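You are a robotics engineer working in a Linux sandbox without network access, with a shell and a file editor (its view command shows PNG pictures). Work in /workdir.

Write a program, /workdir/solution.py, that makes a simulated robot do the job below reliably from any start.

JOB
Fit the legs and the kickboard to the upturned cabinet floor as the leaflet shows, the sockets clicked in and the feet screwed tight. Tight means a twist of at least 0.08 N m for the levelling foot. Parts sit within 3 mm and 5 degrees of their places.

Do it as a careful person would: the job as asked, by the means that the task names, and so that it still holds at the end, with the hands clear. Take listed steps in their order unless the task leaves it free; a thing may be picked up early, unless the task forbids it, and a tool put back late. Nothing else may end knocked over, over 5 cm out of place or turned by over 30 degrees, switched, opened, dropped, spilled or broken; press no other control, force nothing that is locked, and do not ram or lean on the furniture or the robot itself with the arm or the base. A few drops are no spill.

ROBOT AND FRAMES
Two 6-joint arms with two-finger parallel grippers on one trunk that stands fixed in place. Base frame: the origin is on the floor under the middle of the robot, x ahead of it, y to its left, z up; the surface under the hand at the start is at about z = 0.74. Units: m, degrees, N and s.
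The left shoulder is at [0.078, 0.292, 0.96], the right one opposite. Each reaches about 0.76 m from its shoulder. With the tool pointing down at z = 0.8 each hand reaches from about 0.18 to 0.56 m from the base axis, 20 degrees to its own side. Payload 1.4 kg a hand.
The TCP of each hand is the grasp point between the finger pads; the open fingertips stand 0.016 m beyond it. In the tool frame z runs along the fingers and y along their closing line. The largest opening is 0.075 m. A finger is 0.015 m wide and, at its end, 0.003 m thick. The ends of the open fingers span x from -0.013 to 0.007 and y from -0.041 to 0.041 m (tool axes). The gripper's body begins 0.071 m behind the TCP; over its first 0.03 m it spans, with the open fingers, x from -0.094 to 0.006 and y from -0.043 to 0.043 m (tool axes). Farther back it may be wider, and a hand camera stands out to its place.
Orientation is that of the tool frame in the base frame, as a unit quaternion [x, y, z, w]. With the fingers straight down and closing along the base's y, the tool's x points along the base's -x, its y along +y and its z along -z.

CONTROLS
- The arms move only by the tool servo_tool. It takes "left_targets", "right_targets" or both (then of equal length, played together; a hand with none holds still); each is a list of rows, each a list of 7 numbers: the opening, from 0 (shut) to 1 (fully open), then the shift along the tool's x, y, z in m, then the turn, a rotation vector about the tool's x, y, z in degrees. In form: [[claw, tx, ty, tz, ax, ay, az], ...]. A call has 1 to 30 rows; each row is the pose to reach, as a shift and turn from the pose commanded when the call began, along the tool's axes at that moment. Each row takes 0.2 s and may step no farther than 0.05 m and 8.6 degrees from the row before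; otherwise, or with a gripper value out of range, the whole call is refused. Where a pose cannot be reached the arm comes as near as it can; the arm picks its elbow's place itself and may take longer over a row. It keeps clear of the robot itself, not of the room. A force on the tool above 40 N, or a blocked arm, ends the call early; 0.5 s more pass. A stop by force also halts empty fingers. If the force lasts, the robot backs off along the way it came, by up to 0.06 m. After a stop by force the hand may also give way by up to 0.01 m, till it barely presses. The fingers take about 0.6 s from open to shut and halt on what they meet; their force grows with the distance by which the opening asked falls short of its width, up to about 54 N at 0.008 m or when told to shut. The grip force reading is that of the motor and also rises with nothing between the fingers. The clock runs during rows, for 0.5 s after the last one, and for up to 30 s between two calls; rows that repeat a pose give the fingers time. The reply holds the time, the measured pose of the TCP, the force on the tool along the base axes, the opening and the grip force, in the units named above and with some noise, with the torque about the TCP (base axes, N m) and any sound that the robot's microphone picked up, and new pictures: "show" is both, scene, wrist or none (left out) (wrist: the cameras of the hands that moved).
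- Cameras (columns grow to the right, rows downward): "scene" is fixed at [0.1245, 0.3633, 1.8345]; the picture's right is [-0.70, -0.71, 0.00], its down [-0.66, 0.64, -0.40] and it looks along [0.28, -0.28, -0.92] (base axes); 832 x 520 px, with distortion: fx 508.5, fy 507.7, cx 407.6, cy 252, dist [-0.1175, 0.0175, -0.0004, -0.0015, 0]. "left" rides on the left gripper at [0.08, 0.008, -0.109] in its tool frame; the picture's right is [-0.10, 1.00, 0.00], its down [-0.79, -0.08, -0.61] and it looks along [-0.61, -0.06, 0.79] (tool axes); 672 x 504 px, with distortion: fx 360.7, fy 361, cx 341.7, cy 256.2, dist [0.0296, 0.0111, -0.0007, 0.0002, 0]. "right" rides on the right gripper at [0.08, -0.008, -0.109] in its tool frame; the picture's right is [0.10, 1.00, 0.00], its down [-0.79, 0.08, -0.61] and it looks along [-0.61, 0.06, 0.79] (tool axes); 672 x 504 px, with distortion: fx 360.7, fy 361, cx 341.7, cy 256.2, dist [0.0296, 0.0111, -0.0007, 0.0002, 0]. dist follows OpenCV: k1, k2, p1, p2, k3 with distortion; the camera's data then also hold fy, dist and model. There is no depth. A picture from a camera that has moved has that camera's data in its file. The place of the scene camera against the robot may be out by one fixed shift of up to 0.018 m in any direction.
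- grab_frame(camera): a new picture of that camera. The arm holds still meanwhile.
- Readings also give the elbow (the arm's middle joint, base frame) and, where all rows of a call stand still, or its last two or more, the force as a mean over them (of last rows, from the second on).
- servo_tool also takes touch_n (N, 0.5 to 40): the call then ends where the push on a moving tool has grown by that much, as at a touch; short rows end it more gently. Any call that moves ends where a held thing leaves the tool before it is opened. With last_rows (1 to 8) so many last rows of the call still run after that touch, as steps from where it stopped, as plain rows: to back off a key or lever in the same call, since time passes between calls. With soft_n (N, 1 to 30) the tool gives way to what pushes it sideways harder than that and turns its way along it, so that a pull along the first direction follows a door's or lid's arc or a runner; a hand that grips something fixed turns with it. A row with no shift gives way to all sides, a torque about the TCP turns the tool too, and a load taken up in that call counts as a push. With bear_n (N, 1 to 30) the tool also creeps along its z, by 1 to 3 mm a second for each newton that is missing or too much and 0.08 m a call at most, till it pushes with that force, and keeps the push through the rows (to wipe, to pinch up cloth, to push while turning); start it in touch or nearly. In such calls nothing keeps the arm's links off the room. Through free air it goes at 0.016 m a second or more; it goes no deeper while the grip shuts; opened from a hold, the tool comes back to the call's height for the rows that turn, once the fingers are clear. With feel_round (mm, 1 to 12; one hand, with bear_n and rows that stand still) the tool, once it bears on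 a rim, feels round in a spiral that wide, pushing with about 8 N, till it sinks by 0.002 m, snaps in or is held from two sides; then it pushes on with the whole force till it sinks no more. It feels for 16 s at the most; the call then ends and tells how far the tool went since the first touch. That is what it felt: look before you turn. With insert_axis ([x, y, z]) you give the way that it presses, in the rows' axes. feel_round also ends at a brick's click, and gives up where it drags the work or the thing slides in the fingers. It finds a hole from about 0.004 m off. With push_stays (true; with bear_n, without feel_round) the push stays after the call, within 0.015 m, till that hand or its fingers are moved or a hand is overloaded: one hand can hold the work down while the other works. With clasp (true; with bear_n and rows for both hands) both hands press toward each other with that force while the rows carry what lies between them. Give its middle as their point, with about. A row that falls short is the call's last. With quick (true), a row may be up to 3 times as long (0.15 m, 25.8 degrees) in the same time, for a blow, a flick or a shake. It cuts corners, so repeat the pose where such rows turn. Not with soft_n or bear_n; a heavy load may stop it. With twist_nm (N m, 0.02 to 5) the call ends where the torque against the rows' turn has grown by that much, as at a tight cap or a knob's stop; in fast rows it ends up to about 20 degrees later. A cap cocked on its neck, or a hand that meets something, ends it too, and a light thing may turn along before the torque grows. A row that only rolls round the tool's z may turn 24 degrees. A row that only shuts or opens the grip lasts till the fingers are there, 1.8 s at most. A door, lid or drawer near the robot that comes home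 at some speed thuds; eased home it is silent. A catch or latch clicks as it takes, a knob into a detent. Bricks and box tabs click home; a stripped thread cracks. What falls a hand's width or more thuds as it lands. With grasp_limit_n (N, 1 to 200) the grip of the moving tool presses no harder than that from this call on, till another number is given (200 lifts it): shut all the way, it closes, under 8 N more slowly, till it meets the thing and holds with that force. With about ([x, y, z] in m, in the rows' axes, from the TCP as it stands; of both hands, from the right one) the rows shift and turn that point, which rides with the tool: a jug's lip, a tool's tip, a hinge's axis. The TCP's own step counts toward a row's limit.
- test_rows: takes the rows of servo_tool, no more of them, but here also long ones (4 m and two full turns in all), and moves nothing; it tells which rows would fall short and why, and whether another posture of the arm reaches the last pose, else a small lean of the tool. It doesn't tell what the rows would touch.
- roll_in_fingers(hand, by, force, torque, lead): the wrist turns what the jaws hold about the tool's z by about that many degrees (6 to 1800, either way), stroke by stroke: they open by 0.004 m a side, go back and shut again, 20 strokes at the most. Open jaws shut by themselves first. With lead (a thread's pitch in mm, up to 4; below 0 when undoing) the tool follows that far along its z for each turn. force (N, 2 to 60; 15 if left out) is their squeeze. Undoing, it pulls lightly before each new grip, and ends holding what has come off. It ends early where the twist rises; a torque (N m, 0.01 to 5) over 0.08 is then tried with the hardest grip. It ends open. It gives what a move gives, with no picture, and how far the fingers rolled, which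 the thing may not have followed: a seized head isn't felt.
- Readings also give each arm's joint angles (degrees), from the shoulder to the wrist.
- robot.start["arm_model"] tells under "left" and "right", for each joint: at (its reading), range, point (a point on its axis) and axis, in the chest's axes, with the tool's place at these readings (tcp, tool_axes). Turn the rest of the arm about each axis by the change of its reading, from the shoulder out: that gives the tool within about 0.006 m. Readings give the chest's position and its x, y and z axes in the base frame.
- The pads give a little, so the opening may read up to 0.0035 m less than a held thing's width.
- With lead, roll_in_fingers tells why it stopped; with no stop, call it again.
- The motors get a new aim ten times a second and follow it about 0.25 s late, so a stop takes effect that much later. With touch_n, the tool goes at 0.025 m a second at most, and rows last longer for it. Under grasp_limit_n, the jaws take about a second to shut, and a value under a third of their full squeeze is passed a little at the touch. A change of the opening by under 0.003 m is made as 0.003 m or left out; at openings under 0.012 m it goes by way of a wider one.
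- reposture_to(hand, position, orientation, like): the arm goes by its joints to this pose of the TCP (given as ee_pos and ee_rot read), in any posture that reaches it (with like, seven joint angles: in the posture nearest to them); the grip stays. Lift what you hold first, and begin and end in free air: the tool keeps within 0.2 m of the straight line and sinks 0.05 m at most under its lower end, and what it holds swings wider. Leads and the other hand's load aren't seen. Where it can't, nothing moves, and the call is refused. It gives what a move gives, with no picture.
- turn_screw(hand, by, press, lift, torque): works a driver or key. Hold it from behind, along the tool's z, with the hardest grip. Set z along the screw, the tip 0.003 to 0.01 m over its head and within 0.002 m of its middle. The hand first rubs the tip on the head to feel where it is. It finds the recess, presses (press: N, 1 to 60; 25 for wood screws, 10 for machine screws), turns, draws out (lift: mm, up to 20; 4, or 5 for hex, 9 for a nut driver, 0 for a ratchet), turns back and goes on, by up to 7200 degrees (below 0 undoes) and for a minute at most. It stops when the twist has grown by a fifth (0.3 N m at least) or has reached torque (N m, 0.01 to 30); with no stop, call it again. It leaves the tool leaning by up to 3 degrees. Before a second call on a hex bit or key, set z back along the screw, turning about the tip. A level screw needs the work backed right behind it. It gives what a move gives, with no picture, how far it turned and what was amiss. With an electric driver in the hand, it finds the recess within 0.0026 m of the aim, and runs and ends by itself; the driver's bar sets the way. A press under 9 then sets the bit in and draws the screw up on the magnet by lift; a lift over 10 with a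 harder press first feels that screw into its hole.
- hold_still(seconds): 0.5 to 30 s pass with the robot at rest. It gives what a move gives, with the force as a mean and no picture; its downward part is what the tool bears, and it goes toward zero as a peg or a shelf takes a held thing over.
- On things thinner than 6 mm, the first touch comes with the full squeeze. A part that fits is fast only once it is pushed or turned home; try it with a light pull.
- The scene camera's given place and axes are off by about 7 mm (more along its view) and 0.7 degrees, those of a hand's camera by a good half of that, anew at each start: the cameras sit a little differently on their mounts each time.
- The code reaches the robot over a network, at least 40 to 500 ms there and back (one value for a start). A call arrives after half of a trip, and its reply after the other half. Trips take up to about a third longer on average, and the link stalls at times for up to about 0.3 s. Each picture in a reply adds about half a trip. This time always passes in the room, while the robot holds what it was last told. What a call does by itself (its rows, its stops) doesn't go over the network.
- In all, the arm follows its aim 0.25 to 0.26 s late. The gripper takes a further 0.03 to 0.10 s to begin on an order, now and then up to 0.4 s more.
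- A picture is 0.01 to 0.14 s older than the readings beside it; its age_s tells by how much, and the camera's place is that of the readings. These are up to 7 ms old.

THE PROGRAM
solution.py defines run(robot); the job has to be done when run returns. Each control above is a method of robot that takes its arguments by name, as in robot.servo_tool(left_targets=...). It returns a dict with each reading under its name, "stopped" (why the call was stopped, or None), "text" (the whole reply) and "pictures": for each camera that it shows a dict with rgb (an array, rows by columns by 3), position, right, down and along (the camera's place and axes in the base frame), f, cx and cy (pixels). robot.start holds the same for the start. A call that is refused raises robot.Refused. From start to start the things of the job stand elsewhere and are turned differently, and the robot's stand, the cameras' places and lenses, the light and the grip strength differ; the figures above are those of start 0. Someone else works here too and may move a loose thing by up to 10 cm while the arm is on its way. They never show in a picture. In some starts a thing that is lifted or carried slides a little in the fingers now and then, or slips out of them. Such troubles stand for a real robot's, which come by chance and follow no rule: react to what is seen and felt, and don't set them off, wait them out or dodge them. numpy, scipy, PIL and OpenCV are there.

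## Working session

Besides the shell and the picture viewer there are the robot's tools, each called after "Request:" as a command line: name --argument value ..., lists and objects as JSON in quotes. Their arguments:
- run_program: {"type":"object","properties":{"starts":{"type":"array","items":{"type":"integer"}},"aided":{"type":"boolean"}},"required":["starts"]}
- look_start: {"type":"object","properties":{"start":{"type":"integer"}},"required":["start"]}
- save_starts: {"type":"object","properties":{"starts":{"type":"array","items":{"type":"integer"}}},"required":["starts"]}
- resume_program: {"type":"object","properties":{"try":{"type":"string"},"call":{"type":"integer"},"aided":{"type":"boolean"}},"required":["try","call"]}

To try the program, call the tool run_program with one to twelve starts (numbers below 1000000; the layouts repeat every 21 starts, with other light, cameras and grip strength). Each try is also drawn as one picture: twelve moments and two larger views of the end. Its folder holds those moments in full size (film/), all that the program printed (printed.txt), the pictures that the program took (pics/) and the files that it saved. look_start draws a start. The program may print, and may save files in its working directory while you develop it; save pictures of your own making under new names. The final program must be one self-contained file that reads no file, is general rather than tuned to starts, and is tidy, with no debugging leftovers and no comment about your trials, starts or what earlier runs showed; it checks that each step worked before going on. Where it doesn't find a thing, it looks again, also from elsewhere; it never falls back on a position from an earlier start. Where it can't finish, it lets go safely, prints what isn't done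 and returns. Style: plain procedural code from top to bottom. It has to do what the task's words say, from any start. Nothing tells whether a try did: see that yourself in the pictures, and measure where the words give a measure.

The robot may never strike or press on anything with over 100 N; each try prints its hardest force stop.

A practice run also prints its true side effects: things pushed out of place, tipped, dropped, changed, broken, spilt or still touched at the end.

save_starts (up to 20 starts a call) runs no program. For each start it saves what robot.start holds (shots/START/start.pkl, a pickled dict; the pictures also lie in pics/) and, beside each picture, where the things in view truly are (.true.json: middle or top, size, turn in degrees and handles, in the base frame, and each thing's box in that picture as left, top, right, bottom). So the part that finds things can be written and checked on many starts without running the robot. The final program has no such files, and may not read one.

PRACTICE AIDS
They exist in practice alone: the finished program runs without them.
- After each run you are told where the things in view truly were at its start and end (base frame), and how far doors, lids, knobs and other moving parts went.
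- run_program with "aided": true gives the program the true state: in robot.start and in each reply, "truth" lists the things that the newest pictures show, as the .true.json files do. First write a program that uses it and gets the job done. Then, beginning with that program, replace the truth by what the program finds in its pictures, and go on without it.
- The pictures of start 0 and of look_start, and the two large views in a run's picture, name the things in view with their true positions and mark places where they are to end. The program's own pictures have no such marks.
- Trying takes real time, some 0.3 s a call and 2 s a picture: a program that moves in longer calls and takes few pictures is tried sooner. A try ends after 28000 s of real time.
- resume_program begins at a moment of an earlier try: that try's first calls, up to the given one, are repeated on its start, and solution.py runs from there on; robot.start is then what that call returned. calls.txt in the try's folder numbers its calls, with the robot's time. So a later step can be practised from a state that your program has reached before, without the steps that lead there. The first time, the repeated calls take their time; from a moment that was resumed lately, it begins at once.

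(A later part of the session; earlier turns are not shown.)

```bash
cd /workdir && cat src/p00_head.py src/p10_shapes.py
```

```text
"""Fit sockets, legs, clips, feet and kickboard to the upturned cabinet floor.

The hand cameras measure everything against edge models of the parts. The floor's holes and
edges also calibrate the arms, whose readings are some millimetres and degrees off.
"""
from itertools import combinations, permutations, product

import cv2
import numpy as np
from scipy import ndimage
from scipy.optimize import least_squares, linear_sum_assignment
from scipy.spatial import ConvexHull
from scipy.spatial.distance import cdist
from scipy.spatial.transform import Rotation

MM = 0.001
DEG = np.pi / 180
TABLE = 0.74
HANDS = ("left", "right")
SIDE = {"left": 1.0, "right": -1.0}
UP = np.array([0.0, 0.0, 1.0])


# ---------------------------------------------------------------- frames

def rot_about(axis, angle):
    """Turns about a base axis, one for each angle."""
    turn = np.zeros(np.shape(angle) + (3, 3))
    a, b = (axis + 1) % 3, (axis + 2) % 3
    turn[..., axis, axis] = 1
    turn[..., a, a] = turn[..., b, b] = np.cos(angle)
    turn[..., b, a] = np.sin(angle)
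    turn[..., a, b] = -turn[..., b, a]
    return turn


def rot_x(angle):
    return rot_about(0, angle)


def rot_y(angle):
    return rot_about(1, angle)


def rot_z(angle):
    return rot_about(2, angle)


def frame(turn=np.eye(3), place=(0, 0, 0)):
    pose = np.zeros(np.broadcast_shapes(turn.shape[:-2], np.shape(place)[:-1]) + (4, 4))
    pose[..., :3, :3], pose[..., :3, 3], pose[..., 3, 3] = turn, place, 1
    return pose


def inverse(pose):
    back = np.swapaxes(pose[..., :3, :3], -1, -2)
    return frame(back, -(back @ pose[..., :3, 3:])[..., 0])


def apply(pose, points):
    """Points carried by one pose, or the same points by each of many poses."""
    points = np.asarray(points, float)
    place = pose[..., None, :3, 3] if points.ndim > 1 else pose[..., :3, 3]
    return points @ np.swapaxes(pose[..., :3, :3], -1, -2) + place


def shifted(pose, by):
    return frame(pose[..., :3, :3], pose[..., :3, 3] + by)


def turn_of(vector):
    return cv2.Rodrigues(np.asarray(vector, float))[0]


def vector_of(turn):
    return Rotation.from_matrix(turn).as_rotvec()


def moved(pose, step):
    """The pose shifted and turned about its own origin, along the base axes."""
    return frame(turn_of(step[3:]) @ pose[:3, :3], pose[:3, 3] + step[:3])


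def step_between(old, new):
    turn = new[..., :3, :3] @ np.swapaxes(old[..., :3, :3], -1, -2)
    return np.concatenate([new[..., :3, 3] - old[..., :3, 3], vector_of(turn)], -1)


def yaw_of(pose):
    return np.arctan2(pose[1, 0] - pose[0, 1], pose[0, 0] + pose[1, 1])


def tilt_of(pose):
    return np.arccos(np.clip(pose[2, 2], -1, 1))


def wrap(angle, period=2 * np.pi):
    return (angle + period / 2) % period - period / 2


def unit(vector):
    return vector / (np.linalg.norm(vector, axis=-1, keepdims=True) + 1e-12)


def spread(millimetres, degrees):
    """Standard deviations of a pose step."""
    return np.r_[np.ones(3) * millimetres * MM, np.ones(3) * degrees * DEG]


# ---------------------------------------------------------------- shapes (in mm, z up from the base)

TOP, BLACK, GREY, WHITE, GREEN, WOOD, VOID, HOLE, HAND, RIM = range(10)


def solid(points, material, traced=True, sparse=1.0):
    """A convex piece with its faces and edges."""
    points = np.asarray(points, float) * MM
    hull = ConvexHull(points)
    edges, between = [], []
    for face, (corners, neighbours) in enumerate(zip(hull.simplices, hull.neighbors)):
        for k, other in enumerate(neighbours):
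            if face < other and hull.equations[face, :3] @ hull.equations[other, :3] < 1 - 1e-9:
                edges.append(points[np.delete(corners, k)])
                between.append((face, other))
    middle = points.mean(0)
    return {"points": points[hull.vertices], "faces": hull.equations, "edges": np.array(edges),
            "between": np.array(between), "planes": np.unique(hull.equations.round(8), axis=0),
            "middle": middle, "radius": np.linalg.norm(points - middle, axis=1).max(),
            "material": material, "traced": traced, "sparse": sparse}


def circle(radius, sides=32, x=0.0, y=0.0):
    angles = np.arange(sides) * 2 * np.pi / sides
    return np.c_[x + radius * np.cos(angles), y + radius * np.sin(angles)]


def rounded(half, radius, steps):
    """A square with rounded corners; with two steps they are cut off."""
    angles = np.linspace(0, np.pi / 2, steps)
    corner = half - radius + radius * np.c_[np.cos(angles), np.sin(angles)]
    return np.vstack([corner * (sx, sy) for sx in (-1, 1) for sy in (-1, 1)])


def layers(*pairs):
    return np.vstack([np.c_[shape, np.full(len(shape), z)] for shape, z in pairs])


def prism(shape, low, high):
    return layers((shape, low), (shape, high))


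def box(xs, ys, zs):
    return [(x, y, z) for x in xs for y in ys for z in zs]


def socket_shape(peg=4.7, low=10.0, plate=5.7, corner=7.0, boss=23.0, bevel=1.0, tip=1.0):
    pieces = [solid(layers((rounded(29 - bevel, corner - bevel, 5), low),
                           (rounded(29, corner, 5), low + bevel),
                           (rounded(29, corner, 5), low + plate - bevel),
                           (rounded(29 - bevel, corner - bevel, 5), low + plate)), BLACK),
              solid(layers((circle(boss), low + plate - 1), (circle(boss), 38 - bevel),
                           (circle(boss - bevel), 38)), BLACK)]
    for x, y in PEGS:
        pieces.append(solid(layers((circle(peg - tip, 12, x, y), 0), (circle(peg, 12, x, y), 1.5),
                                   (circle(peg, 12, x, y), low + 1)), BLACK))
    return pieces


def leg_shape(half=13.0, cut=4.0, spigot=22.0, bore=11.3, sunk=1.3, bevel=0.4, tip=0.5, wide=16.0):
    return [solid(layers((rounded(half - tip, cut, 2), 0), (rounded(half, cut, 2), tip),
                         (rounded(half, cut, 2), spigot + 1)), BLACK),
            solid(layers((circle(wide), spigot), (circle(wide), 95 - bevel),
                         (circle(wide - bevel), 95)), BLACK),
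            solid(prism(circle(bore), 94.95 - sunk, 95 - sunk), VOID)]


def foot_shape(stem=10.5, neck=30.0, collar=16.8, knob=48.3, rim=27.1, bevel=2.0, under=1.0, tip=3.5):
    return [solid(layers((circle(stem - tip, 24), 0), (circle(stem, 24), tip),
                         (circle(stem, 24), neck + 1)), BLACK),
            solid(prism(circle(collar), neck, knob + 1), BLACK),
            solid(layers((circle(rim - under, 12), knob), (circle(rim, 12), knob + under),
                         (circle(rim, 12), 64 - bevel), (circle(rim - bevel, 12), 64)), BLACK)]


def clip_shape(inner=16.7, outer=21.0, gap=34.7, neck=3.8, head=10.7, back=35.1, end=38.1, cut=2.2,
               drop=2.6, tall=15.3):
    angles = (np.linspace(gap, 360 - gap, 19) - 90) * DEG
    ways = np.c_[np.cos(angles), np.sin(angles)]
    pieces = [solid(prism(np.vstack([ways[i:i + 2] * inner, ways[i:i + 2] * outer]), 0, tall), GREY)
              for i in range(18)]
    return pieces + [solid(box((-neck, neck), (inner + 1, back + 1), (0, tall)), GREY),
                     solid(box((-head, head), (back, end), (2.4, tall - drop))
                           + box((2.4 - head, head - 2.4), (back, end), [0])
                           + box((cut - head, head - cut), (back, end), [tall]), GREY)]


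def floor_shape():
    return [solid(box((-170, 170), (-120, 120), (-0.05, 0)), WHITE, sparse=2.0),
            solid(box((-169.9, 169.9), (-119.9, 119.9), (-16, -0.05)), RIM, traced=False),
            solid(prism(np.array([(-11.5, 72), (11.5, 72), (0, 89.5)]), 0, 0.05), HOLE)]


def board_shape(inner=5.3, outer=15.45, wall=3.6, lip=2.9, low=22.0, high=53.9, thick=8.1, proud=16.6,
                cut=2.4, rise=4.0):
    pieces = [solid(box((-170, 170), (-thick, thick), (0, 115)), GREEN, sparse=2.0)]
    for x, side in product((-115, 115), (-1, 1)):
        far, faces = x + side * outer, (-proud, lip - proud)
        pieces += [solid(box((far - side * wall, far), (lip - proud, -thick), (low, high)), BLACK),
                   solid(box((x + side * inner, far), faces, (low + rise, high))
                         + box((x + side * (inner + cut), far), faces, [low]), BLACK)]
    return pieces


def stand_shape(near=45.0, far=68.0, slot=10.0, wide=29.0, high=30.0, base=6.0):
    return [solid(box((-far, far), (-wide, wide), (0, base)), WOOD)] + [
        solid(box((a * near, a * far), (b * slot, b * wide), (base, high)), WOOD)
        for a, b in product((-1, 1), (-1, 1))]


def finger_shape(side):
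    sections = [[(x, side * y, z) for x in (6.5, far) for y in (0, thick)]
                for z, far, thick in ((16, -4, 2), (0, -18, 5), (-28, -42, 15), (-44, -56, 20),
                                      (-58, -70, 23), (-72, -94, 23))]
    return [solid(a + b, HAND, traced=False) for a, b in zip(sections, sections[1:])]


PEGS = [(x, y) for x in (-20, 20) for y in (-20, 20)]
SHAPES = {
    "socket": socket_shape(), "leg": leg_shape(), "foot": foot_shape(), "clip": clip_shape(),
    "floor": floor_shape(), "board": board_shape(), "stand": stand_shape(),
    "block": [solid(box((-78, 78), (-78, 78), (0, 41)), WOOD)] + [
        solid(prism(circle(11.5, 16, 2 * x, 2 * y), 41, 41.05), HOLE) for x, y in PEGS],
    "leaflet": [solid(box((-210, 210), (-97, 97), [0]) + box((-210, 210), [0], [265]), WHITE)],
    "trunk": [solid(box((-100, 180), (-450, 450), (745, 850)), HAND, traced=False)],
    "holes": [solid(prism(circle(4.7, 16, x, y), 0, 0.05), HOLE, sparse=0.7) for x, y in PEGS],
    "finger+": finger_shape(1), "finger-": finger_shape(-1),
    "palm": [solid(box((-94, 7), (-60, 60), (-100, -62)), HAND, traced=False)],
    "link": [solid(layers((circle(30, 6), -42), (circle(54, 8), 0), (circle(30, 6), 42)), HAND,
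                   traced=False)],
}


def hand_things(tool, opening):
    return [{"kind": "finger+", "pose": tool @ frame(place=(0, opening / 2, 0))},
            {"kind": "finger-", "pose": tool @ frame(place=(0, -opening / 2, 0))},
            {"kind": "palm", "pose": tool}]
```

```bash
cd /workdir && cat src/p20_vision.py src/p30_arm.py
```

```text
# ---------------------------------------------------------------- edge fitting

# Nominal colours, as parts of the floor's white; a pair of them gives the channel of an edge.
COLOURS = np.array([[0.78, 0.67, 0.48], [0.18, 0.18, 0.19], [0.5, 0.52, 0.55], [1.0, 1.0, 1.0],
                    [0.52, 0.64, 0.54], [0.85, 0.62, 0.42], [0.03, 0.03, 0.03], [0.3, 0.26, 0.2],
                    [0.2, 0.2, 0.2], [0.6, 0.5, 0.35]])


def edge_channels():
    """Per pair (inside, outside) the mix of colours that rises outward, or zeros."""
    table = np.zeros((len(COLOURS), len(COLOURS), 3))
    for a, b in ((BLACK, TOP), (BLACK, WHITE), (BLACK, GREEN), (BLACK, WOOD), (BLACK, GREY),
                 (BLACK, RIM), (GREY, WHITE), (GREEN, WHITE), (VOID, BLACK), (HOLE, WHITE),
                 (HOLE, WOOD), (TOP, WHITE), (RIM, WHITE), (WOOD, WHITE), (HAND, WHITE),
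                 (HAND, TOP), (HAND, GREEN), (HAND, WOOD), (HAND, RIM)):
        table[a, b] = unit(COLOURS[b] - COLOURS[a])
    for a in (GREY, GREEN):
        for b in (TOP, WOOD, RIM):
            table[a, b] = (1.6, 0.0, -1.5) if a == GREY else (2.0, -1.7, 0.0)
    table[GREY, GREEN] = (-1.0, 2.0, -1.0)
    return table - table.transpose(1, 0, 2)


CHANNELS = edge_channels()


def make_view(picture, pose, white):
    return {"rgb": picture["rgb"].astype(np.float32) / np.float32(white), "pose": pose,
            "f": np.array([picture["f"], picture.get("fy", picture["f"])]),
            "centre": np.array([picture["cx"], picture["cy"]]),
            "dist": np.array(picture.get("dist", np.zeros(5)), float), "own": []}


def to_pixels(view, xy):
    k1, k2, p1, p2, k3 = view["dist"]
    x, y = xy[..., 0], xy[..., 1]
    r = np.minimum(x * x + y * y, 2.0)
    gain = 1 + r * (k1 + r * (k2 + r * k3))
    bent = np.stack([x * gain + 2 * p1 * x * y + p2 * (r + 2 * x * x),
                     y * gain + 2 * p2 * x * y + p1 * (r + 2 * y * y)], -1)
    return bent * view["f"] + view["centre"]


def project(view, points):
    local = apply(inverse(view["pose"]), points)
    return to_pixels(view, local[..., :2] / np.maximum(local[..., 2:], 1e-3))


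def to_rays(view, pixels):
    lens = np.array([[view["f"][0], 0, view["centre"][0]], [0, view["f"][1], view["centre"][1]],
                     [0, 0, 1]])
    xy = cv2.undistortPoints(np.array(pixels, float).reshape(-1, 1, 2), lens, view["dist"])[:, 0]
    return np.c_[xy, np.ones(len(xy))] @ view["pose"][:3, :3].T


def on_level(view, pixels, height):
    rays = to_rays(view, pixels)
    eye = view["pose"][:3, 3]
    return eye + rays * (height - eye[2]) / np.minimum(rays[:, 2:], -1e-3)


def inside_picture(view, pixels, margin):
    rows, columns = view["rgb"].shape[:2]
    return ((pixels > margin) & (pixels < np.array([columns, rows]) - 1 - margin)).all(-1)


def cast(view, things, xy):
    """Material, depth and index of the thing that each ray meets first."""
    rays = np.c_[xy, np.ones(len(xy))]
    depth = np.full(len(rays), np.inf)
    material = np.full(len(rays), TOP)
    owner = np.full(len(rays), -1)
    ways = unit(rays)
    for index, thing in enumerate(things):
        pose = inverse(view["pose"]) @ thing["pose"]
        for piece in SHAPES[thing["kind"]]:
            middle = apply(pose, piece["middle"])
            along = ways @ middle
            near = np.nonzero((middle @ middle - along ** 2 < piece["radius"] ** 2)
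                              & (along > -piece["radius"]))[0]
            if not len(near):
                continue
            normals = piece["planes"][:, :3] @ pose[:3, :3].T
            slope = rays[near] @ normals.T
            slope[np.abs(slope) < 1e-12] = 1e-12
            reach = (normals @ pose[:3, 3] - piece["planes"][:, 3]) / slope
            enter = np.where(slope < 0, reach, -np.inf).max(1)
            leave = np.where(slope > 0, reach, np.inf).min(1)
            enter -= 0.004 * (piece["material"] == VOID) * (enter < leave)
            hit = (enter < leave) & (enter > 0) & (enter < depth[near])
            depth[near[hit]], material[near[hit]] = enter[hit], piece["material"]
            owner[near[hit]] = index
    return material, depth, owner


def outline(view, things, spacing):
    """Points on the outlines of the things' pieces (camera frame), and outward normals."""
    points, normals = [np.zeros((0, 3))], [np.zeros((0, 2))]
    for thing in things:
        pose = inverse(view["pose"]) @ thing["pose"]
        eye = inverse(pose)[:3, 3]
        for piece in SHAPES[thing["kind"]]:
            if not piece["traced"]:
                continue
            facing = piece["faces"][:, :3] @ eye + piece["faces"][:, 3] > 0
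            rim = facing[piece["between"][:, 0]] != facing[piece["between"][:, 1]]
            ends = apply(pose, piece["edges"][rim])
            ends = ends[ends[:, :, 2].max(1) > 0.03]
            if not len(ends):
                continue
            length = np.linalg.norm(ends[:, 1] - ends[:, 0], axis=1)
            total = np.r_[0, np.cumsum(length)]
            middle = apply(pose, piece["middle"])
            gap = spacing * np.linalg.norm(middle) / view["f"][0] * piece["sparse"]
            marks = np.arange(gap / 2, total[-1], gap)
            which = np.searchsorted(total, marks) - 1
            way = ends[which, 1] - ends[which, 0]
            spot = ends[which, 0] + way * ((marks - total[which]) / length[which])[:, None]
            plane = np.cross(spot, way)
            plane *= -np.sign(plane @ middle)[:, None]
            ahead = spot[:, 2] > 0.03
            points.append(spot[ahead])
            normals.append(unit(plane[ahead, :2]))
    return np.vstack(points), np.vstack(normals)


def visible_edges(view, things, others, reach, spacing=3.0):
    """Outline points that show a colour step: base frame place, normal and channel of each."""
    points, normals = outline(view, things, spacing)
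    xy = points[:, :2] / points[:, 2:]
    keep = (np.abs(xy) < 1.3).all(1) & inside_picture(view, to_pixels(view, xy), reach + 3)
    points, normals, xy = points[keep], normals[keep], xy[keep]
    scene = things + others + view["own"]
    offsets = np.array([-1.0, 1.5, 3.0, -3.0 - reach, 3.0 + reach]) / view["f"][0]
    probes = (xy[None] + offsets[:, None, None] * normals[None]).reshape(-1, 2)
    material, depth, owner = (a.reshape(5, -1) for a in cast(view, scene, probes))
    channel = CHANNELS[material[0], material[1]]
    keep = (owner[0] >= 0) & (owner[0] < len(things)) & channel.any(1)
    keep &= (material[1] == material[2]) & (depth[0] > points[:, 2] - 0.02)
    keep &= (depth[1] > points[:, 2] - 0.004) | (owner[1] == owner[0])
    keep &= ~((material == HAND) & (material[0] != HAND)).any(0)
    return apply(view["pose"], points[keep]), normals[keep], channel[keep]


def find_steps(view, points, normals, channel, reach):
    """How far along its normal each edge lies in the picture (pixels), and its strength."""
    ticks = np.arange(-reach - 3, reach + 3.01, 0.5)
    across = normals[:, ::-1] * (1, -1)
    line = project(view, points)[:, None] + ticks[None, :, None] * normals[:, None]
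    profile = 0
    for side in (-1.0, 0.0, 1.0):
        spots = (line + side * across[:, None]).astype(np.float32)
        profile = profile + cv2.remap(view["rgb"], spots[..., 0], spots[..., 1], cv2.INTER_LINEAR,
                                      borderMode=cv2.BORDER_REPLICATE) / 3
    slope = ndimage.gaussian_filter1d((profile * channel[:, None]).sum(2), 1.6, order=1) * 2
    peak = (slope[:, 6:-6] >= slope[:, 5:-7]) & (slope[:, 6:-6] > slope[:, 7:-5])
    score = slope[:, 6:-6] * peak * np.exp(-0.5 * (ticks[6:-6] / reach) ** 2)
    best = score.argmax(1) + 6
    rows = np.arange(len(best))
    before, at, after = slope[rows, best - 1], slope[rows, best], slope[rows, best + 1]
    fine = np.clip((after - before) / np.maximum(2 * (2 * at - before - after), 1e-9), -1, 1)
    return ticks[best] + 0.5 * fine, np.where(score.max(1) > 0, at, 0.0)


def edge_rows(view, points, normals, origin):
    """Pixels along each normal per shift and turn of the points about the origin."""
    local = apply(inverse(view["pose"]), points)
    xy = local[:, :2] / local[:, 2:]
    pull = np.c_[normals, -(normals * xy).sum(1)] * view["f"][0] / local[:, 2:]
    pull = pull @ view["pose"][:3, :3].T
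    return np.c_[pull, np.cross(points - origin, pull)]


def fit_edges(views, things, others, slack, reaches=(10, 5, 3, 2), centre=None, spacing=3.0):
    """Move the things as one until their outlines lie on the pictures' edges.

    slack gives the deviations allowed from centre (left out: the first thing's pose). The result
    holds the first thing's pose, the information on it, and the share of edges that agree.
    """
    pose = things[0]["pose"]
    centre = pose if centre is None else centre
    prior = np.diag(1 / np.asarray(slack) ** 2)
    result = {"pose": pose, "info": np.zeros((6, 6)), "share": 0.0, "count": 0}
    for reach in reaches:
        change = pose @ inverse(things[0]["pose"])
        placed = [{"kind": t["kind"], "pose": change @ t["pose"]} for t in things]
        terms = []
        for view in views:
            points, normals, channel = visible_edges(view, placed, others, reach, spacing)
            if len(points):
                miss, strength = find_steps(view, points, normals, channel, reach)
                terms.append(np.c_[edge_rows(view, points, normals, pose[:3, 3]), miss,
                                   np.clip(strength / 0.012 - 0.3, 0, 1)])
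        if sum(map(len, terms)) < 8:
            return dict(result, share=0.0, count=0)
        terms = np.vstack(terms)
        rows, miss, clear = terms[:, :6], terms[:, 6], terms[:, 7]
        back, step = step_between(pose, centre), np.zeros(6)
        for width in np.geomspace(reach, max(0.12 * reach, 0.35), 6):
            weight = clear / (1 + ((miss - rows @ step) / width) ** 2) ** 2
            info = (rows.T * weight) @ rows / max(0.7, 0.15 * reach) ** 2
            pull = rows.T @ (weight * miss) / max(0.7, 0.15 * reach) ** 2
            step = np.linalg.solve(info + prior, pull + prior @ back)
        pose = moved(pose, step)
        agree = (np.abs(miss - rows @ step) < 0.9) & (clear > 0.3)
        result = {"pose": pose, "info": info, "share": agree.mean(), "count": int(agree.sum())}
    return result


# ---------------------------------------------------------------- arm geometry

SHOULDER = {hand: np.array([0.06, 0.3 * SIDE[hand], 0.9599]) for hand in HANDS}
LOWEST = np.array([-100, -50, 24, -84, 6, -114]) * DEG
HIGHEST = np.array([125, 114, 168, 84, 174, 114]) * DEG
MIDWAY = np.array([20, 30, 90, 40, 90, 0]) * DEG
DOWN = np.diag([-1.0, 1.0, -1.0])
# Carries poses as an arm reads them to where they are; the robot doesn't stand quite level.
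STANCE = {hand: np.eye(4) for hand in HANDS}


def chain(hand, q):
    """Tool pose, joint places and joint axes; q may hold many postures."""
    side, q = SIDE[hand], np.asarray(q)
    base = STANCE[hand][:3, :3] @ rot_z(-side * q[..., 0])
    upper = base @ rot_y(q[..., 1])
    fore = upper @ rot_y(q[..., 2] - np.pi / 2)
    wrist = fore @ rot_y(q[..., 3])
    swung = wrist @ rot_z(side * (q[..., 4] - np.pi / 2))
    rolled = swung @ rot_x(-side * q[..., 5])
    links = [0 * base[..., 0], 0.02 * base[..., 0], 0.264 * upper[..., 2],
             fore @ (0.245, 0, 0.06), 0.074 * wrist[..., 0], 0 * base[..., 0]]
    places = apply(STANCE[hand], SHOULDER[hand]) + np.cumsum(np.stack(links, -2), -2)
    axes = np.stack([-side * base[..., 2], base[..., 1], base[..., 1], base[..., 1],
                     side * wrist[..., 2], -side * swung[..., 0]], -2)
    tool = frame(rolled @ rot_y(np.pi / 2), places[..., 5, :] + rolled @ (0.1663, 0, -0.044))
    return tool, places, axes


def tool_at(hand, q):
    return chain(hand, q)[0]


def jacobian(hand, q, point=None):
    tool, places, axes = chain(hand, q)
    return np.vstack([np.cross(axes, (tool[:3, 3] if point is None else point) - places).T, axes.T])


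def joints_for(hand, tool):
    """The posture for each tool pose; the elbow comes out straight where it is too far."""
    tool = inverse(STANCE[hand]) @ tool
    side, turn = SIDE[hand], tool[..., :3, :3]
    centre = tool[..., :3, 3] - turn @ (0.044, 0, 0.1663) - SHOULDER[hand]
    bearing = np.arctan2(centre[..., 1], centre[..., 0])
    local = rot_z(-bearing) @ turn
    dip = wrap(np.arctan2(-local[..., 2, 2], local[..., 0, 2]) - np.pi / 2) + np.pi / 2
    swing = np.arcsin(np.clip(local[..., 1, 2], -1, 1))
    rest = rot_z(-swing) @ rot_y(-dip) @ local
    roll = np.arctan2(rest[..., 2, 1], rest[..., 1, 1])
    out = np.hypot(centre[..., 0], centre[..., 1]) - 0.02 - 0.074 * np.cos(dip)
    up = centre[..., 2] + 0.074 * np.sin(dip)
    upper, fore = 0.264, np.hypot(0.245, 0.06)
    bend = np.arccos(np.clip((out ** 2 + up ** 2 - upper ** 2 - fore ** 2) / (2 * upper * fore),
                             -1, 1))
    lift = np.arctan2(out, up) - np.arctan2(fore * np.sin(bend), upper + fore * np.cos(bend))
    elbow = bend + np.arctan2(0.06, 0.245)
    return np.stack([-side * bearing, lift, elbow, dip - lift - elbow + np.pi / 2,
                     np.pi / 2 + side * swing, -side * roll], -1)


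def leeway(q):
    """The angle that is left to the nearest joint limit."""
    return np.minimum(q - LOWEST, HIGHEST - q).min(-1)


def bearing_of(hand, point):
    away = point - SHOULDER[hand]
    return np.arctan2(away[..., 1], away[..., 0])


def hand_turn(yaw, pitch, lean=0.0):
    """Fingers down, pitched away from the camera's side, then turned about the vertical."""
    return rot_z(yaw) @ rot_y(-np.asarray(pitch)) @ rot_x(lean) @ DOWN


def weight_torques(hand, q):
    tool, places, axes = chain(hand, q)
    middles = (places[..., 1:4, :] + places[..., 2:5, :]) / 2
    masses = [(1.47, middles[..., 0, :], 2), (0.98, middles[..., 1, :], 3),
              (0.47, middles[..., 2, :], 4), (1.0, places[..., 5, :] + 0.07 * tool[..., :3, 2], 6)]
    return sum((np.cross(point[..., None, :] - places, -9.8 * mass * UP) * axes).sum(-1)
               * (np.arange(6) < carriers) for mass, point, carriers in masses)


# An arm's errors: joint offsets, the camera's seat, sag per N m, joint gains, and its stance.
ERRORS = np.r_[np.zeros(12), np.array([0, 0.02, 0.12, 0.4, 0.15, 0]) * DEG, np.zeros(11)]
ERROR_SPREAD = np.r_[np.full(6, 1.6 * DEG), spread(3, 0.6),
                     np.array([0.01, 0.03, 0.1, 0.3, 0.5, 0.01]) * DEG, np.full(6, 0.003),
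                     0.002, 0.002, 0.004, 0.6 * DEG, 0.9 * DEG]
PLAY = np.array([0.15, 0.02, 0.0, 0.09, 0.13, 0.07]) * DEG


def joint_error(hand, q, way, errors):
    """True minus read joint angles; way tells to which side each motor pulls."""
    return (errors[:6] + errors[12:18] * weight_torques(hand, q) + errors[18:24] * (q - MIDWAY)
            - PLAY * way)


def stance_of(hand, errors):
    return moved(frame(place=SHOULDER[hand]), np.r_[errors[24:], 0]) @ frame(place=-SHOULDER[hand])
```

```bash
cd /workdir && cat src/p40_moving.py src/p45_clearance.py
```

```text
# ---------------------------------------------------------------- moving

WORLD = {}
ARMS = {}
STIFFNESS = np.array([80.0, 80.0, 80.0, 12.0, 10.0, 10.0])
FRICTION = np.array([0.42, 1.35, 1.05, 1.05, 0.95, 0.68]) * DEG
RUN_UP = np.array([1.0, 1.8, 1.5, -3.0, 1.6, 1.3]) * DEG
WIDEST = 0.075
BOARD_WEIGHT = 3.2


def picture_pose(picture):
    turn = Rotation.from_matrix(np.c_[picture["right"], picture["down"], picture["along"]])
    return frame(turn.as_matrix(), picture["position"])


def read_joints(hand, reply):
    """The joint readings, sharpened by the finer reading of the tool's pose."""
    q = np.array(reply[hand + "_joint angles"])[[0, 1, 3, 4, 5, 6]] * DEG
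    read = STANCE[hand] @ frame(Rotation.from_quat(reply[hand + "_ee_rot"]).as_matrix(),
                                reply[hand + "_ee_pos"])
    scale = spread(0.1, 0.08)
    rows = np.vstack([jacobian(hand, q) / scale[:, None], np.eye(6) / (0.04 * DEG)])
    misses = np.r_[step_between(tool_at(hand, q), read) / scale, np.zeros(6)]
    return q + np.linalg.lstsq(rows, misses, rcond=None)[0]


def begin(robot):
    WORLD.update(robot=robot, reply=robot.start, things=[], sightings=[], sounds="", floor=None,
                 views=[], failed=[], known=False, ground=None, random=np.random.default_rng(0),
                 white={hand: np.full(3, 180.0) for hand in HANDS})
    for hand in HANDS:
        STANCE[hand] = np.eye(4)
        q = read_joints(hand, robot.start)
        ARMS[hand] = {
            "q": q, "aim": q, "way": np.zeros(6), "claw": 1.0, "held": None, "opening": WIDEST,
            "errors": ERRORS.copy(), "drag": np.c_[np.zeros(6), FRICTION],
            "doubt": np.tile(np.diag([0.7, 0.2]) ** 2, (6, 1, 1)),
            "picture": robot.start["pictures"][hand],
            "seat": inverse(tool_at(hand, q)) @ picture_pose(robot.start["pictures"][hand])}


def burden(hand, q):
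    """How far the weight of the board, if the hand holds it, bends each joint."""
    held = ARMS[hand]["held"]
    if not held or held["thing"]["kind"] != "board":
        return np.zeros(6)
    middle = apply(tool_at(hand, q) @ held["grip"], 0.055 * UP)
    return jacobian(hand, q, middle)[2] * BOARD_WEIGHT / STIFFNESS


def note(reply):
    """Take over the readings of a reply."""
    WORLD["reply"] = reply
    WORLD["sounds"] += str(reply.get("heard") or "")
    for hand, arm in ARMS.items():
        arm["q"] = read_joints(hand, reply)
        arm["opening"] = reply[hand + "_opening"]
        lag = arm["aim"] - arm["q"] - arm["drag"][:, 0] - burden(hand, arm["q"])
        arm["way"] = np.tanh(3 * lag / FRICTION)
    return reply


def posture(hand):
    """The true joint angles."""
    arm = ARMS[hand]
    return arm["q"] + joint_error(hand, arm["q"], arm["way"], arm["errors"])


def tool_now(hand):
    return tool_at(hand, posture(hand))


def as_read(hand, q, way=0.0):
    errors = ARMS[hand]["errors"]
    return q - joint_error(hand, q - errors[:6], way, errors)


def rows_through(hand, aims, pace):
    """The aims with as many more between them as the pace needs."""
    rows, last = [], ARMS[hand]["aim"]
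    for aim in aims:
        ends = tool_at(hand, np.linspace(last, aim, 5))
        steps = np.array([step_between(a, b) for a, b in zip(ends, ends[1:])])
        size = 4 * max(np.linalg.norm(steps[:, :3], axis=1).max() / 0.042,
                       np.linalg.norm(steps[:, 3:], axis=1).max() / (7.5 * DEG))
        rows += list(np.linspace(last, aim, max(1, int(np.ceil(size / pace))) + 1)[1:])
        last = aim
    return rows


def send(hand, aims, claw=None, **options):
    """Play joint aims, one a row. After a stop the robot aims at where the arm stands."""
    arm = ARMS[hand]
    arm["claw"] = arm["claw"] if claw is None else float(np.clip(claw, 0, 1))
    aims = np.clip(aims, LOWEST - [3, 3, 6, 3, 3, 3] * np.array(DEG), HIGHEST + 3 * DEG)
    turned = np.abs(aims - arm["aim"]).sum(1).max()
    parts = np.array_split(aims, int(np.ceil(len(aims) / (30 if turned < 100 * DEG else 13))))
    for part in parts:
        steps = inverse(tool_at(hand, arm["aim"])) @ tool_at(hand, part)
        rows = np.c_[np.full(len(part), arm["claw"]), steps[:, :3, 3],
                     vector_of(steps[:, :3, :3]) / DEG]
        extra = {k: v for k, v in options.items() if k != "show" or part is parts[-1]}
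        reply = WORLD["robot"].servo_tool(**{hand + "_targets": rows.tolist()}, **extra)
        arm["aim"] = part[-1]
        if reply["stopped"]:
            arm["aim"] = read_joints(hand, reply)
            loosen(hand, 1.0)
            return note(reply)
        note(reply)
        if any(key.startswith(hand + " hand out of reach") for key in reply):
            return dict(take_aim(hand), stopped="out of reach", pictures={})
    return reply


def loosen(hand, degrees):
    """Allow for a change of what lies between the aims and the joints."""
    ARMS[hand]["doubt"][:, 0, 0] += degrees ** 2


def learn_drag(hand, before, way):
    """Update each joint's sag and friction from how far it trails its aim."""
    arm = ARMS[hand]
    went = (arm["q"] - before) / DEG
    lag = arm["aim"] - arm["q"] - burden(hand, arm["q"])
    for j in range(6):
        doubt = arm["doubt"][j] + np.diag([1.0, 0.3]) * min(0.004 + 0.004 * abs(went[j]), 0.08)
        side = np.sign(went[j]) if abs(went[j]) > 0.08 else way[j]
        row = np.array([1.0, side])
        miss = lag[j] - row @ arm["drag"][j]
        if side != 0 and (abs(went[j]) > 0.08 or miss * side > 0):
            gain = doubt @ row / (row @ doubt @ row + 0.2 ** 2)
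            arm["drag"][j] += gain * miss
            doubt = doubt - np.outer(gain, row @ doubt)
        arm["drag"][j, 1] = np.clip(arm["drag"][j, 1], 0.5 * FRICTION[j], 1.6 * FRICTION[j])
        arm["doubt"][j] = doubt


def follow(hand, postures, pace=1.0, claw=None, load=0.0, free=True, rest=1, **options):
    """Move through true postures, leading each joint by its friction.

    load holds joint torques to add, for each posture or for all. Only free moves teach the drag.
    """
    arm = ARMS[hand]
    before, last, way, aims = arm["q"], posture(hand), np.zeros(6), []
    postures = np.atleast_2d(postures)
    for q, torque in zip(postures, np.broadcast_to(load, postures.shape)):
        moves = np.abs(q - last) > 0.1 * DEG
        way = np.where(moves, np.sign(q - last), way)
        side = np.where(way != 0, way, arm["way"])
        lead = (arm["drag"][:, 0] + arm["drag"][:, 1] * (side + way) / 2 + torque / STIFFNESS
                + burden(hand, q))
        if not aims and np.abs(q - last).max() > 2 * DEG and free:
            aims.append(before + lead)
        aims.append(as_read(hand, q, side) + lead)
        last = np.where(moves, q, last)
    rows = rows_through(hand, aims[:1], 1.0) if len(aims) > len(postures) else []
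    start, arm["aim"] = arm["aim"], rows[-1] if rows else arm["aim"]
    rows += rows_through(hand, aims[bool(rows):], pace)
    arm["aim"] = start
    reply = send(hand, np.array(rows + rows[-1:] * rest), claw, **options)
    if free and not reply["stopped"] and arm["q"][2] > 34 * DEG:
        learn_drag(hand, before, way)
    return reply


def straight(hand, start, goal, step=0.015):
    """Postures along the straight way between two tool poses, without the first."""
    change = step_between(start, goal)
    count = int(max(np.linalg.norm(change[:3]) / step, np.linalg.norm(change[3:]) / (6 * DEG))) + 1
    return joints_for(hand, np.array([moved(start, change * (i + 1) / count)
                                      for i in range(count)]))


def glide(hand, goal, pace=0.5, **options):
    return follow(hand, straight(hand, tool_now(hand), goal), pace, **options)


def run_in(hand, q, joints=1.0, **options):
    """Come down to a posture with a run-up for the joints; from rest they would jump."""
    start = q - joints * RUN_UP
    unhindered(hand, follow(hand, [start], 0.3))
    return unhindered(hand, follow(hand, np.linspace(start, q, 6)[1:], rest=2, **options))


def trim(hand, point, miss, **options):
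    """Make up for a level miss of a point by the wrist alone, which stops more exactly."""
    q = posture(hand)
    q[3:5] -= np.linalg.solve(jacobian(hand, q, point)[:2, 3:5], miss[:2])
    return run_in(hand, q, np.array([0, 0, 0, 0.6, 1, 0]), **options)


def set_claw(hand, opening, rows=4, **options):
    return send(hand, np.array([ARMS[hand]["aim"]] * rows), opening / WIDEST, **options)


def take_aim(hand, q=None):
    """Give the arm a known aim again, after a call that has shifted it by itself."""
    arm = ARMS[hand]
    aim = arm["q"] + arm["drag"][:, 0] if q is None else q
    tool = inverse(STANCE[hand]) @ tool_at(hand, aim)
    reply = WORLD["robot"].reposture_to(hand=hand, position=tool[:3, 3].tolist(),
                                        orientation=Rotation.from_matrix(tool[:3, :3]).as_quat()
                                        .tolist())
    arm["aim"] = aim
    return note(reply)


# ---------------------------------------------------------------- keeping clear

# What each thing takes up, in mm: middle, half sizes, and whether it is round about z.
BULK = {
    "socket": [((0, 0, 8), (29, 29, 8), False), ((0, 0, 27), (23, 23, 11), True)],
    "leg": [((0, 0, 47.5), (16, 16, 47.5), True)],
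    "foot": [((0, 0, 15), (10, 10, 15), True), ((0, 0, 39), (17, 17, 9), True),
             ((0, 0, 56), (27, 27, 8), True)],
    "clip": [((0, 0, 8), (21, 21, 8), True), ((0, 29, 8), (10, 10, 8), False)],
    "floor": [((0, 0, -8), (170, 120, 8), False)],
    "board": [((0, 0, 57.5), (170, 8, 57.5), False), ((-115, -12, 38), (15, 5, 16), False),
              ((115, -12, 38), (15, 5, 16), False)],
    "stand": [((0, 0, 15), (69, 30, 15), False)],
    "block": [((0, 0, 21), (78, 78, 21), False)],
    "leaflet": [((0, 0, z + 19), (215, 97 - 0.36 * z, 19), False) for z in range(0, 265, 38)],
    "trunk": [((40, 0, 800), (146, 456, 58), False), ((-20, 0, 1300), (75, 75, 500), True)],
    "shoulders": [((60, y, 900), (72, 72, 120), True) for y in (-300, 300)],
}
TRUNK = {"kind": "trunk", "pose": np.eye(4)}


def finger_balls():
    balls = []
    for z, far, radius in ((14, -10, 2), (7, -13, 2), (0, -18, 2.5), (-8, -25, 3.5), (-17, -33, 5),
                           (-28, -42, 7), (-42, -55, 10), (-58, -85, 11)):
        for x in np.linspace(7 - radius, far + radius, int(-far / (6 + radius)) + 2):
            balls.append((x, radius, z, radius))
    return np.array(balls) * MM


FINGER_BALLS = finger_balls()
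BODY_BALLS = MM * np.array(
    [(x, y, -82, 14) for x in (-80, -56, -32, -8) for y in (-32, -11, 11, 32)]
    + [(-44, 0, -120, 34), (-44, 0, -160, 38), (15, 0, -125, 8), (35, 0, -122, 8),
       (55, 0, -119, 8)]
    + [(x, y, z, radius) for x, z, radius in ((78, -118, 12), (88, -137, 18)) for y in (-6, 6)])


def skin(kind):
    """Points on a thing's surface."""
    points = []
    for middle, half, round_ in BULK[kind]:
        if round_:
            points.append(middle + prism(circle(half[0], 12), -half[2], half[2]))
            points.append(middle + layers((circle(half[0], 12), 0)))
        else:
            points.append(np.add(middle, box(*(np.linspace(-h, h, int(h / 12) + 2) for h in half))))
    return np.vstack(points) * MM


SKINS = {kind: skin(kind) for kind in ("socket", "leg", "foot", "clip", "board")}


def distance_to(thing, points):
    back, shape = inverse(thing["pose"]) / MM, np.shape(points)[:-1]
    local = (back[:3, :3] @ np.reshape(points, (-1, 3)).T + back[:3, 3:]).astype(np.float32)
    nearest = np.inf
    for middle, half, round_ in BULK[thing["kind"]]:
        x, y, z = (np.abs(row - at) for row, at in zip(local, middle))
        out = [np.sqrt(x * x + y * y) - half[0]] if round_ else [x - half[0], y - half[1]]
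        out.append(z - half[2])
        nearest = np.minimum(nearest, np.sqrt(sum(np.maximum(way, 0) ** 2 for way in out))
                             + np.minimum(np.maximum.reduce(out), 0))
    return nearest.reshape(shape) * MM


def hand_balls(opening):
    finger = FINGER_BALLS + (0, opening / 2, 0, 0)
    return np.vstack([finger, finger * (1, -1, 1, 1), BODY_BALLS])


def arm_balls(hand, q):
    """Middles and radii of balls that cover the arm's links."""
    places = chain(hand, q)[1]
    spots = [(1, 0.5, 0.045), (1, 1.0, 0.06), (2, 0.25, 0.05), (2, 0.5, 0.04), (2, 0.75, 0.04),
             (2, 1.0, 0.045), (3, 0.6, 0.05)]
    middles = [places[..., j, :] * (1 - part) + places[..., j + 1, :] * part for j, part, _ in spots]
    return np.stack(middles, -2), np.array([radius for _, _, radius in spots])


def gaps(middles, radii, things, table=True):
    """The least distance of each row of balls from the things; far ones aren't measured."""
    gap = (middles[..., 2] - radii).min(-1) - TABLE if table else np.ones(middles.shape[:-2])
    centres = (middles[:, 0] + middles[:, -1]) / 2
    size = np.sqrt(((middles - centres[:, None]) ** 2 @ np.ones(3)).max(-1)) + radii.max()
    for thing in things:
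        near = distance_to(thing, centres) - size < np.minimum(gap, 0.045)
        if near.any():
            gap[near] = np.minimum(gap[near], (distance_to(thing, middles[near]) - radii).min(-1))
    return gap


def obstacles(*but):
    held = [arm["held"]["thing"] for arm in ARMS.values() if arm["held"]]
    return [t for t in WORLD["things"] if not any(t is other for other in list(but) + held)]


def drawn(*but):
    """The things that show in pictures, and aren't held."""
    return obstacles(*but) + [TRUNK]


def other_hand(hand):
    return HANDS[hand == "left"]


def clearance(hand, postures, opening, things, load=np.zeros((0, 4))):
    """For each posture, how clear the arm is of the things, and of the robot by its readings."""
    balls = np.vstack([hand_balls(opening), load])
    gap = np.minimum(gaps(apply(tool_at(hand, postures), balls[:, :3]), balls[:, 3], things + [TRUNK]),
                     gaps(*arm_balls(hand, postures), things + [TRUNK]))
    postures = as_read(hand, postures)
    own, sizes = arm_balls(hand, postures)
    middles = apply(tool_at(hand, postures), balls[:, :3])
    body = [{"kind": kind, "pose": STANCE[hand]} for kind in ("trunk", "shoulders")]
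    upper = np.sqrt((middles - own[:, :1]) ** 2 @ np.ones(3)) - balls[:, 3] - 0.055
    return np.min([gap, gaps(middles, balls[:, 3], body, False) - 0.004, upper.min(-1),
                   gaps(own, sizes, body[:1], False)], 0)


def load_balls(hand):
    """Points that cover what the hand holds, as balls."""
    held = ARMS[hand]["held"]
    points = apply(held["grip"], SKINS[held["thing"]["kind"]]) if held else np.zeros((0, 3))
    return np.c_[points, np.zeros(len(points))]


def rough_balls(hand, q):
    """A few balls that cover the whole arm."""
    balls = MM * np.array([(-10, 0, -10, 50), (-44, 0, -75, 75), (-44, 0, -150, 45),
                           (30, 0, -120, 20), (80, 0, -114, 25)])
    return np.vstack([np.column_stack(arm_balls(hand, q)),
                      np.c_[apply(tool_at(hand, q), balls[:, :3]), balls[:, 3]]])


def room(hand, postures):
    """For each posture, how clear the arm and its load are of the things and the robot."""
    postures, opening = np.atleast_2d(postures), ARMS[hand]["opening"]
    held = ARMS[other_hand(hand)]["held"]
    loads = [dict(held["thing"], pose=part_now(other_hand(hand)))] if held else []
    gap = clearance(hand, postures, opening, obstacles() + loads, load_balls(hand))
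    balls = np.vstack([hand_balls(opening), load_balls(hand)])
    own, sizes = arm_balls(hand, postures)
    middles = np.concatenate([apply(tool_at(hand, postures), balls[:, :3]), own], -2)
    for *middle, radius in rough_balls(other_hand(hand), posture(other_hand(hand))):
        apart = np.linalg.norm(middles - middle, axis=-1) - np.r_[balls[:, 3], sizes] - radius
        gap = np.minimum(gap, apart.min(-1) - 0.01)
    return gap


def way_room(hand, postures, margin):
    """The least room along joint moves; near its ends the way needs no more than they have."""
    path = np.vstack([np.linspace(a, b, int(np.abs(a - b).max() / (2.5 * DEG)) + 2)
                      for a, b in zip(postures, postures[1:])])
    gap = room(hand, path)
    places = tool_at(hand, path)[:, :3, 3]
    need = np.full(len(path), margin)
    for end in (0, -1):
        apart = np.linalg.norm(places - places[end], axis=1) + 0.1 * np.abs(path - path[end]).max(1)
        need = np.minimum(need, gap[end] - 0.004 + 0.25 * apart)
    return (gap - need).min()


def lifted(hand, q, height):
    """The posture that has the hand and its load above that height, tipped as little as it can."""
    tool, _, axes = chain(hand, q)
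    balls = np.vstack([hand_balls(ARMS[hand]["opening"]), load_balls(hand)])
    outward = np.cross(axes[1], UP)
    for tip, back in sorted(product(range(0, 50, 4), range(0, 30, 2)), key=lambda c: c[0] + 3 * c[1]):
        pose = moved(tool, np.r_[-0.01 * back * outward, -tip * DEG * axes[1]])
        rise = height - (apply(pose, balls[:, :3])[:, 2] - balls[:, 3]).min()
        if rise <= 0 and not tip and not back:
            return q
        higher = joints_for(hand, shifted(pose, max(rise, 0) * UP))
        if leeway(higher) > min(leeway(q), 0):
            return higher
    return q


def ways_to(hand, goal):
    """Ways worth trying: over all that may stand on the table, unless the goal is near."""
    start = posture(hand)
    if np.abs(step_between(*tool_at(hand, np.array([start, goal]))) / spread(120, 25)).max() < 1:
        yield [start, goal]
    for height in (0.865, 0.9, 0.93, 0.97, 1.02):
        first, last = lifted(hand, start, height), lifted(hand, goal, height)
        yield [start, first, last, goal]
        yield [start, first, lifted(hand, (first + last) / 2, height), last, goal]
    for _ in range(60):
        height = WORLD["random"].uniform(0.87, 1.02)
        ends = [lifted(hand, q, height) for q in (start, goal)]
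        between = np.clip(np.array(ends) + WORLD["random"].normal(0, 18 * DEG, (2, 6)), LOWEST, HIGHEST)
        yield [start, ends[0], *between, ends[1], goal]


def plan_way(hand, goal, margin=0.03):
    """Postures that lead to the goal, raised as far as the things on the way need it."""
    best, most = None, -0.5 * margin
    for way in ways_to(hand, goal):
        spare = way_room(hand, way, margin)
        if spare > most:
            best, most = [b for a, b in zip(way, way[1:]) if np.abs(a - b).max() > 0] or [goal], spare
        if spare >= 0:
            break
    return best


def unhindered(hand, reply):
    if reply["stopped"]:
        raise RuntimeError("the %s arm was stopped: %s" % (hand, reply["stopped"]))
    return reply


def travel(hand, goal, pace=1.0, **options):
    """Go to a posture by a clear way."""
    way = plan_way(hand, goal)
    if way is None:
        raise RuntimeError("the %s arm has no clear way" % hand)
    reply = follow(hand, way, pace, **options)
    return unhindered(hand, reply)


def park(hand):
    goal = np.array([-35, -25, 75, 60, 90, 0]) * DEG
    if np.abs(posture(hand) - goal).max() > 6 * DEG:
        travel(hand, goal)
```

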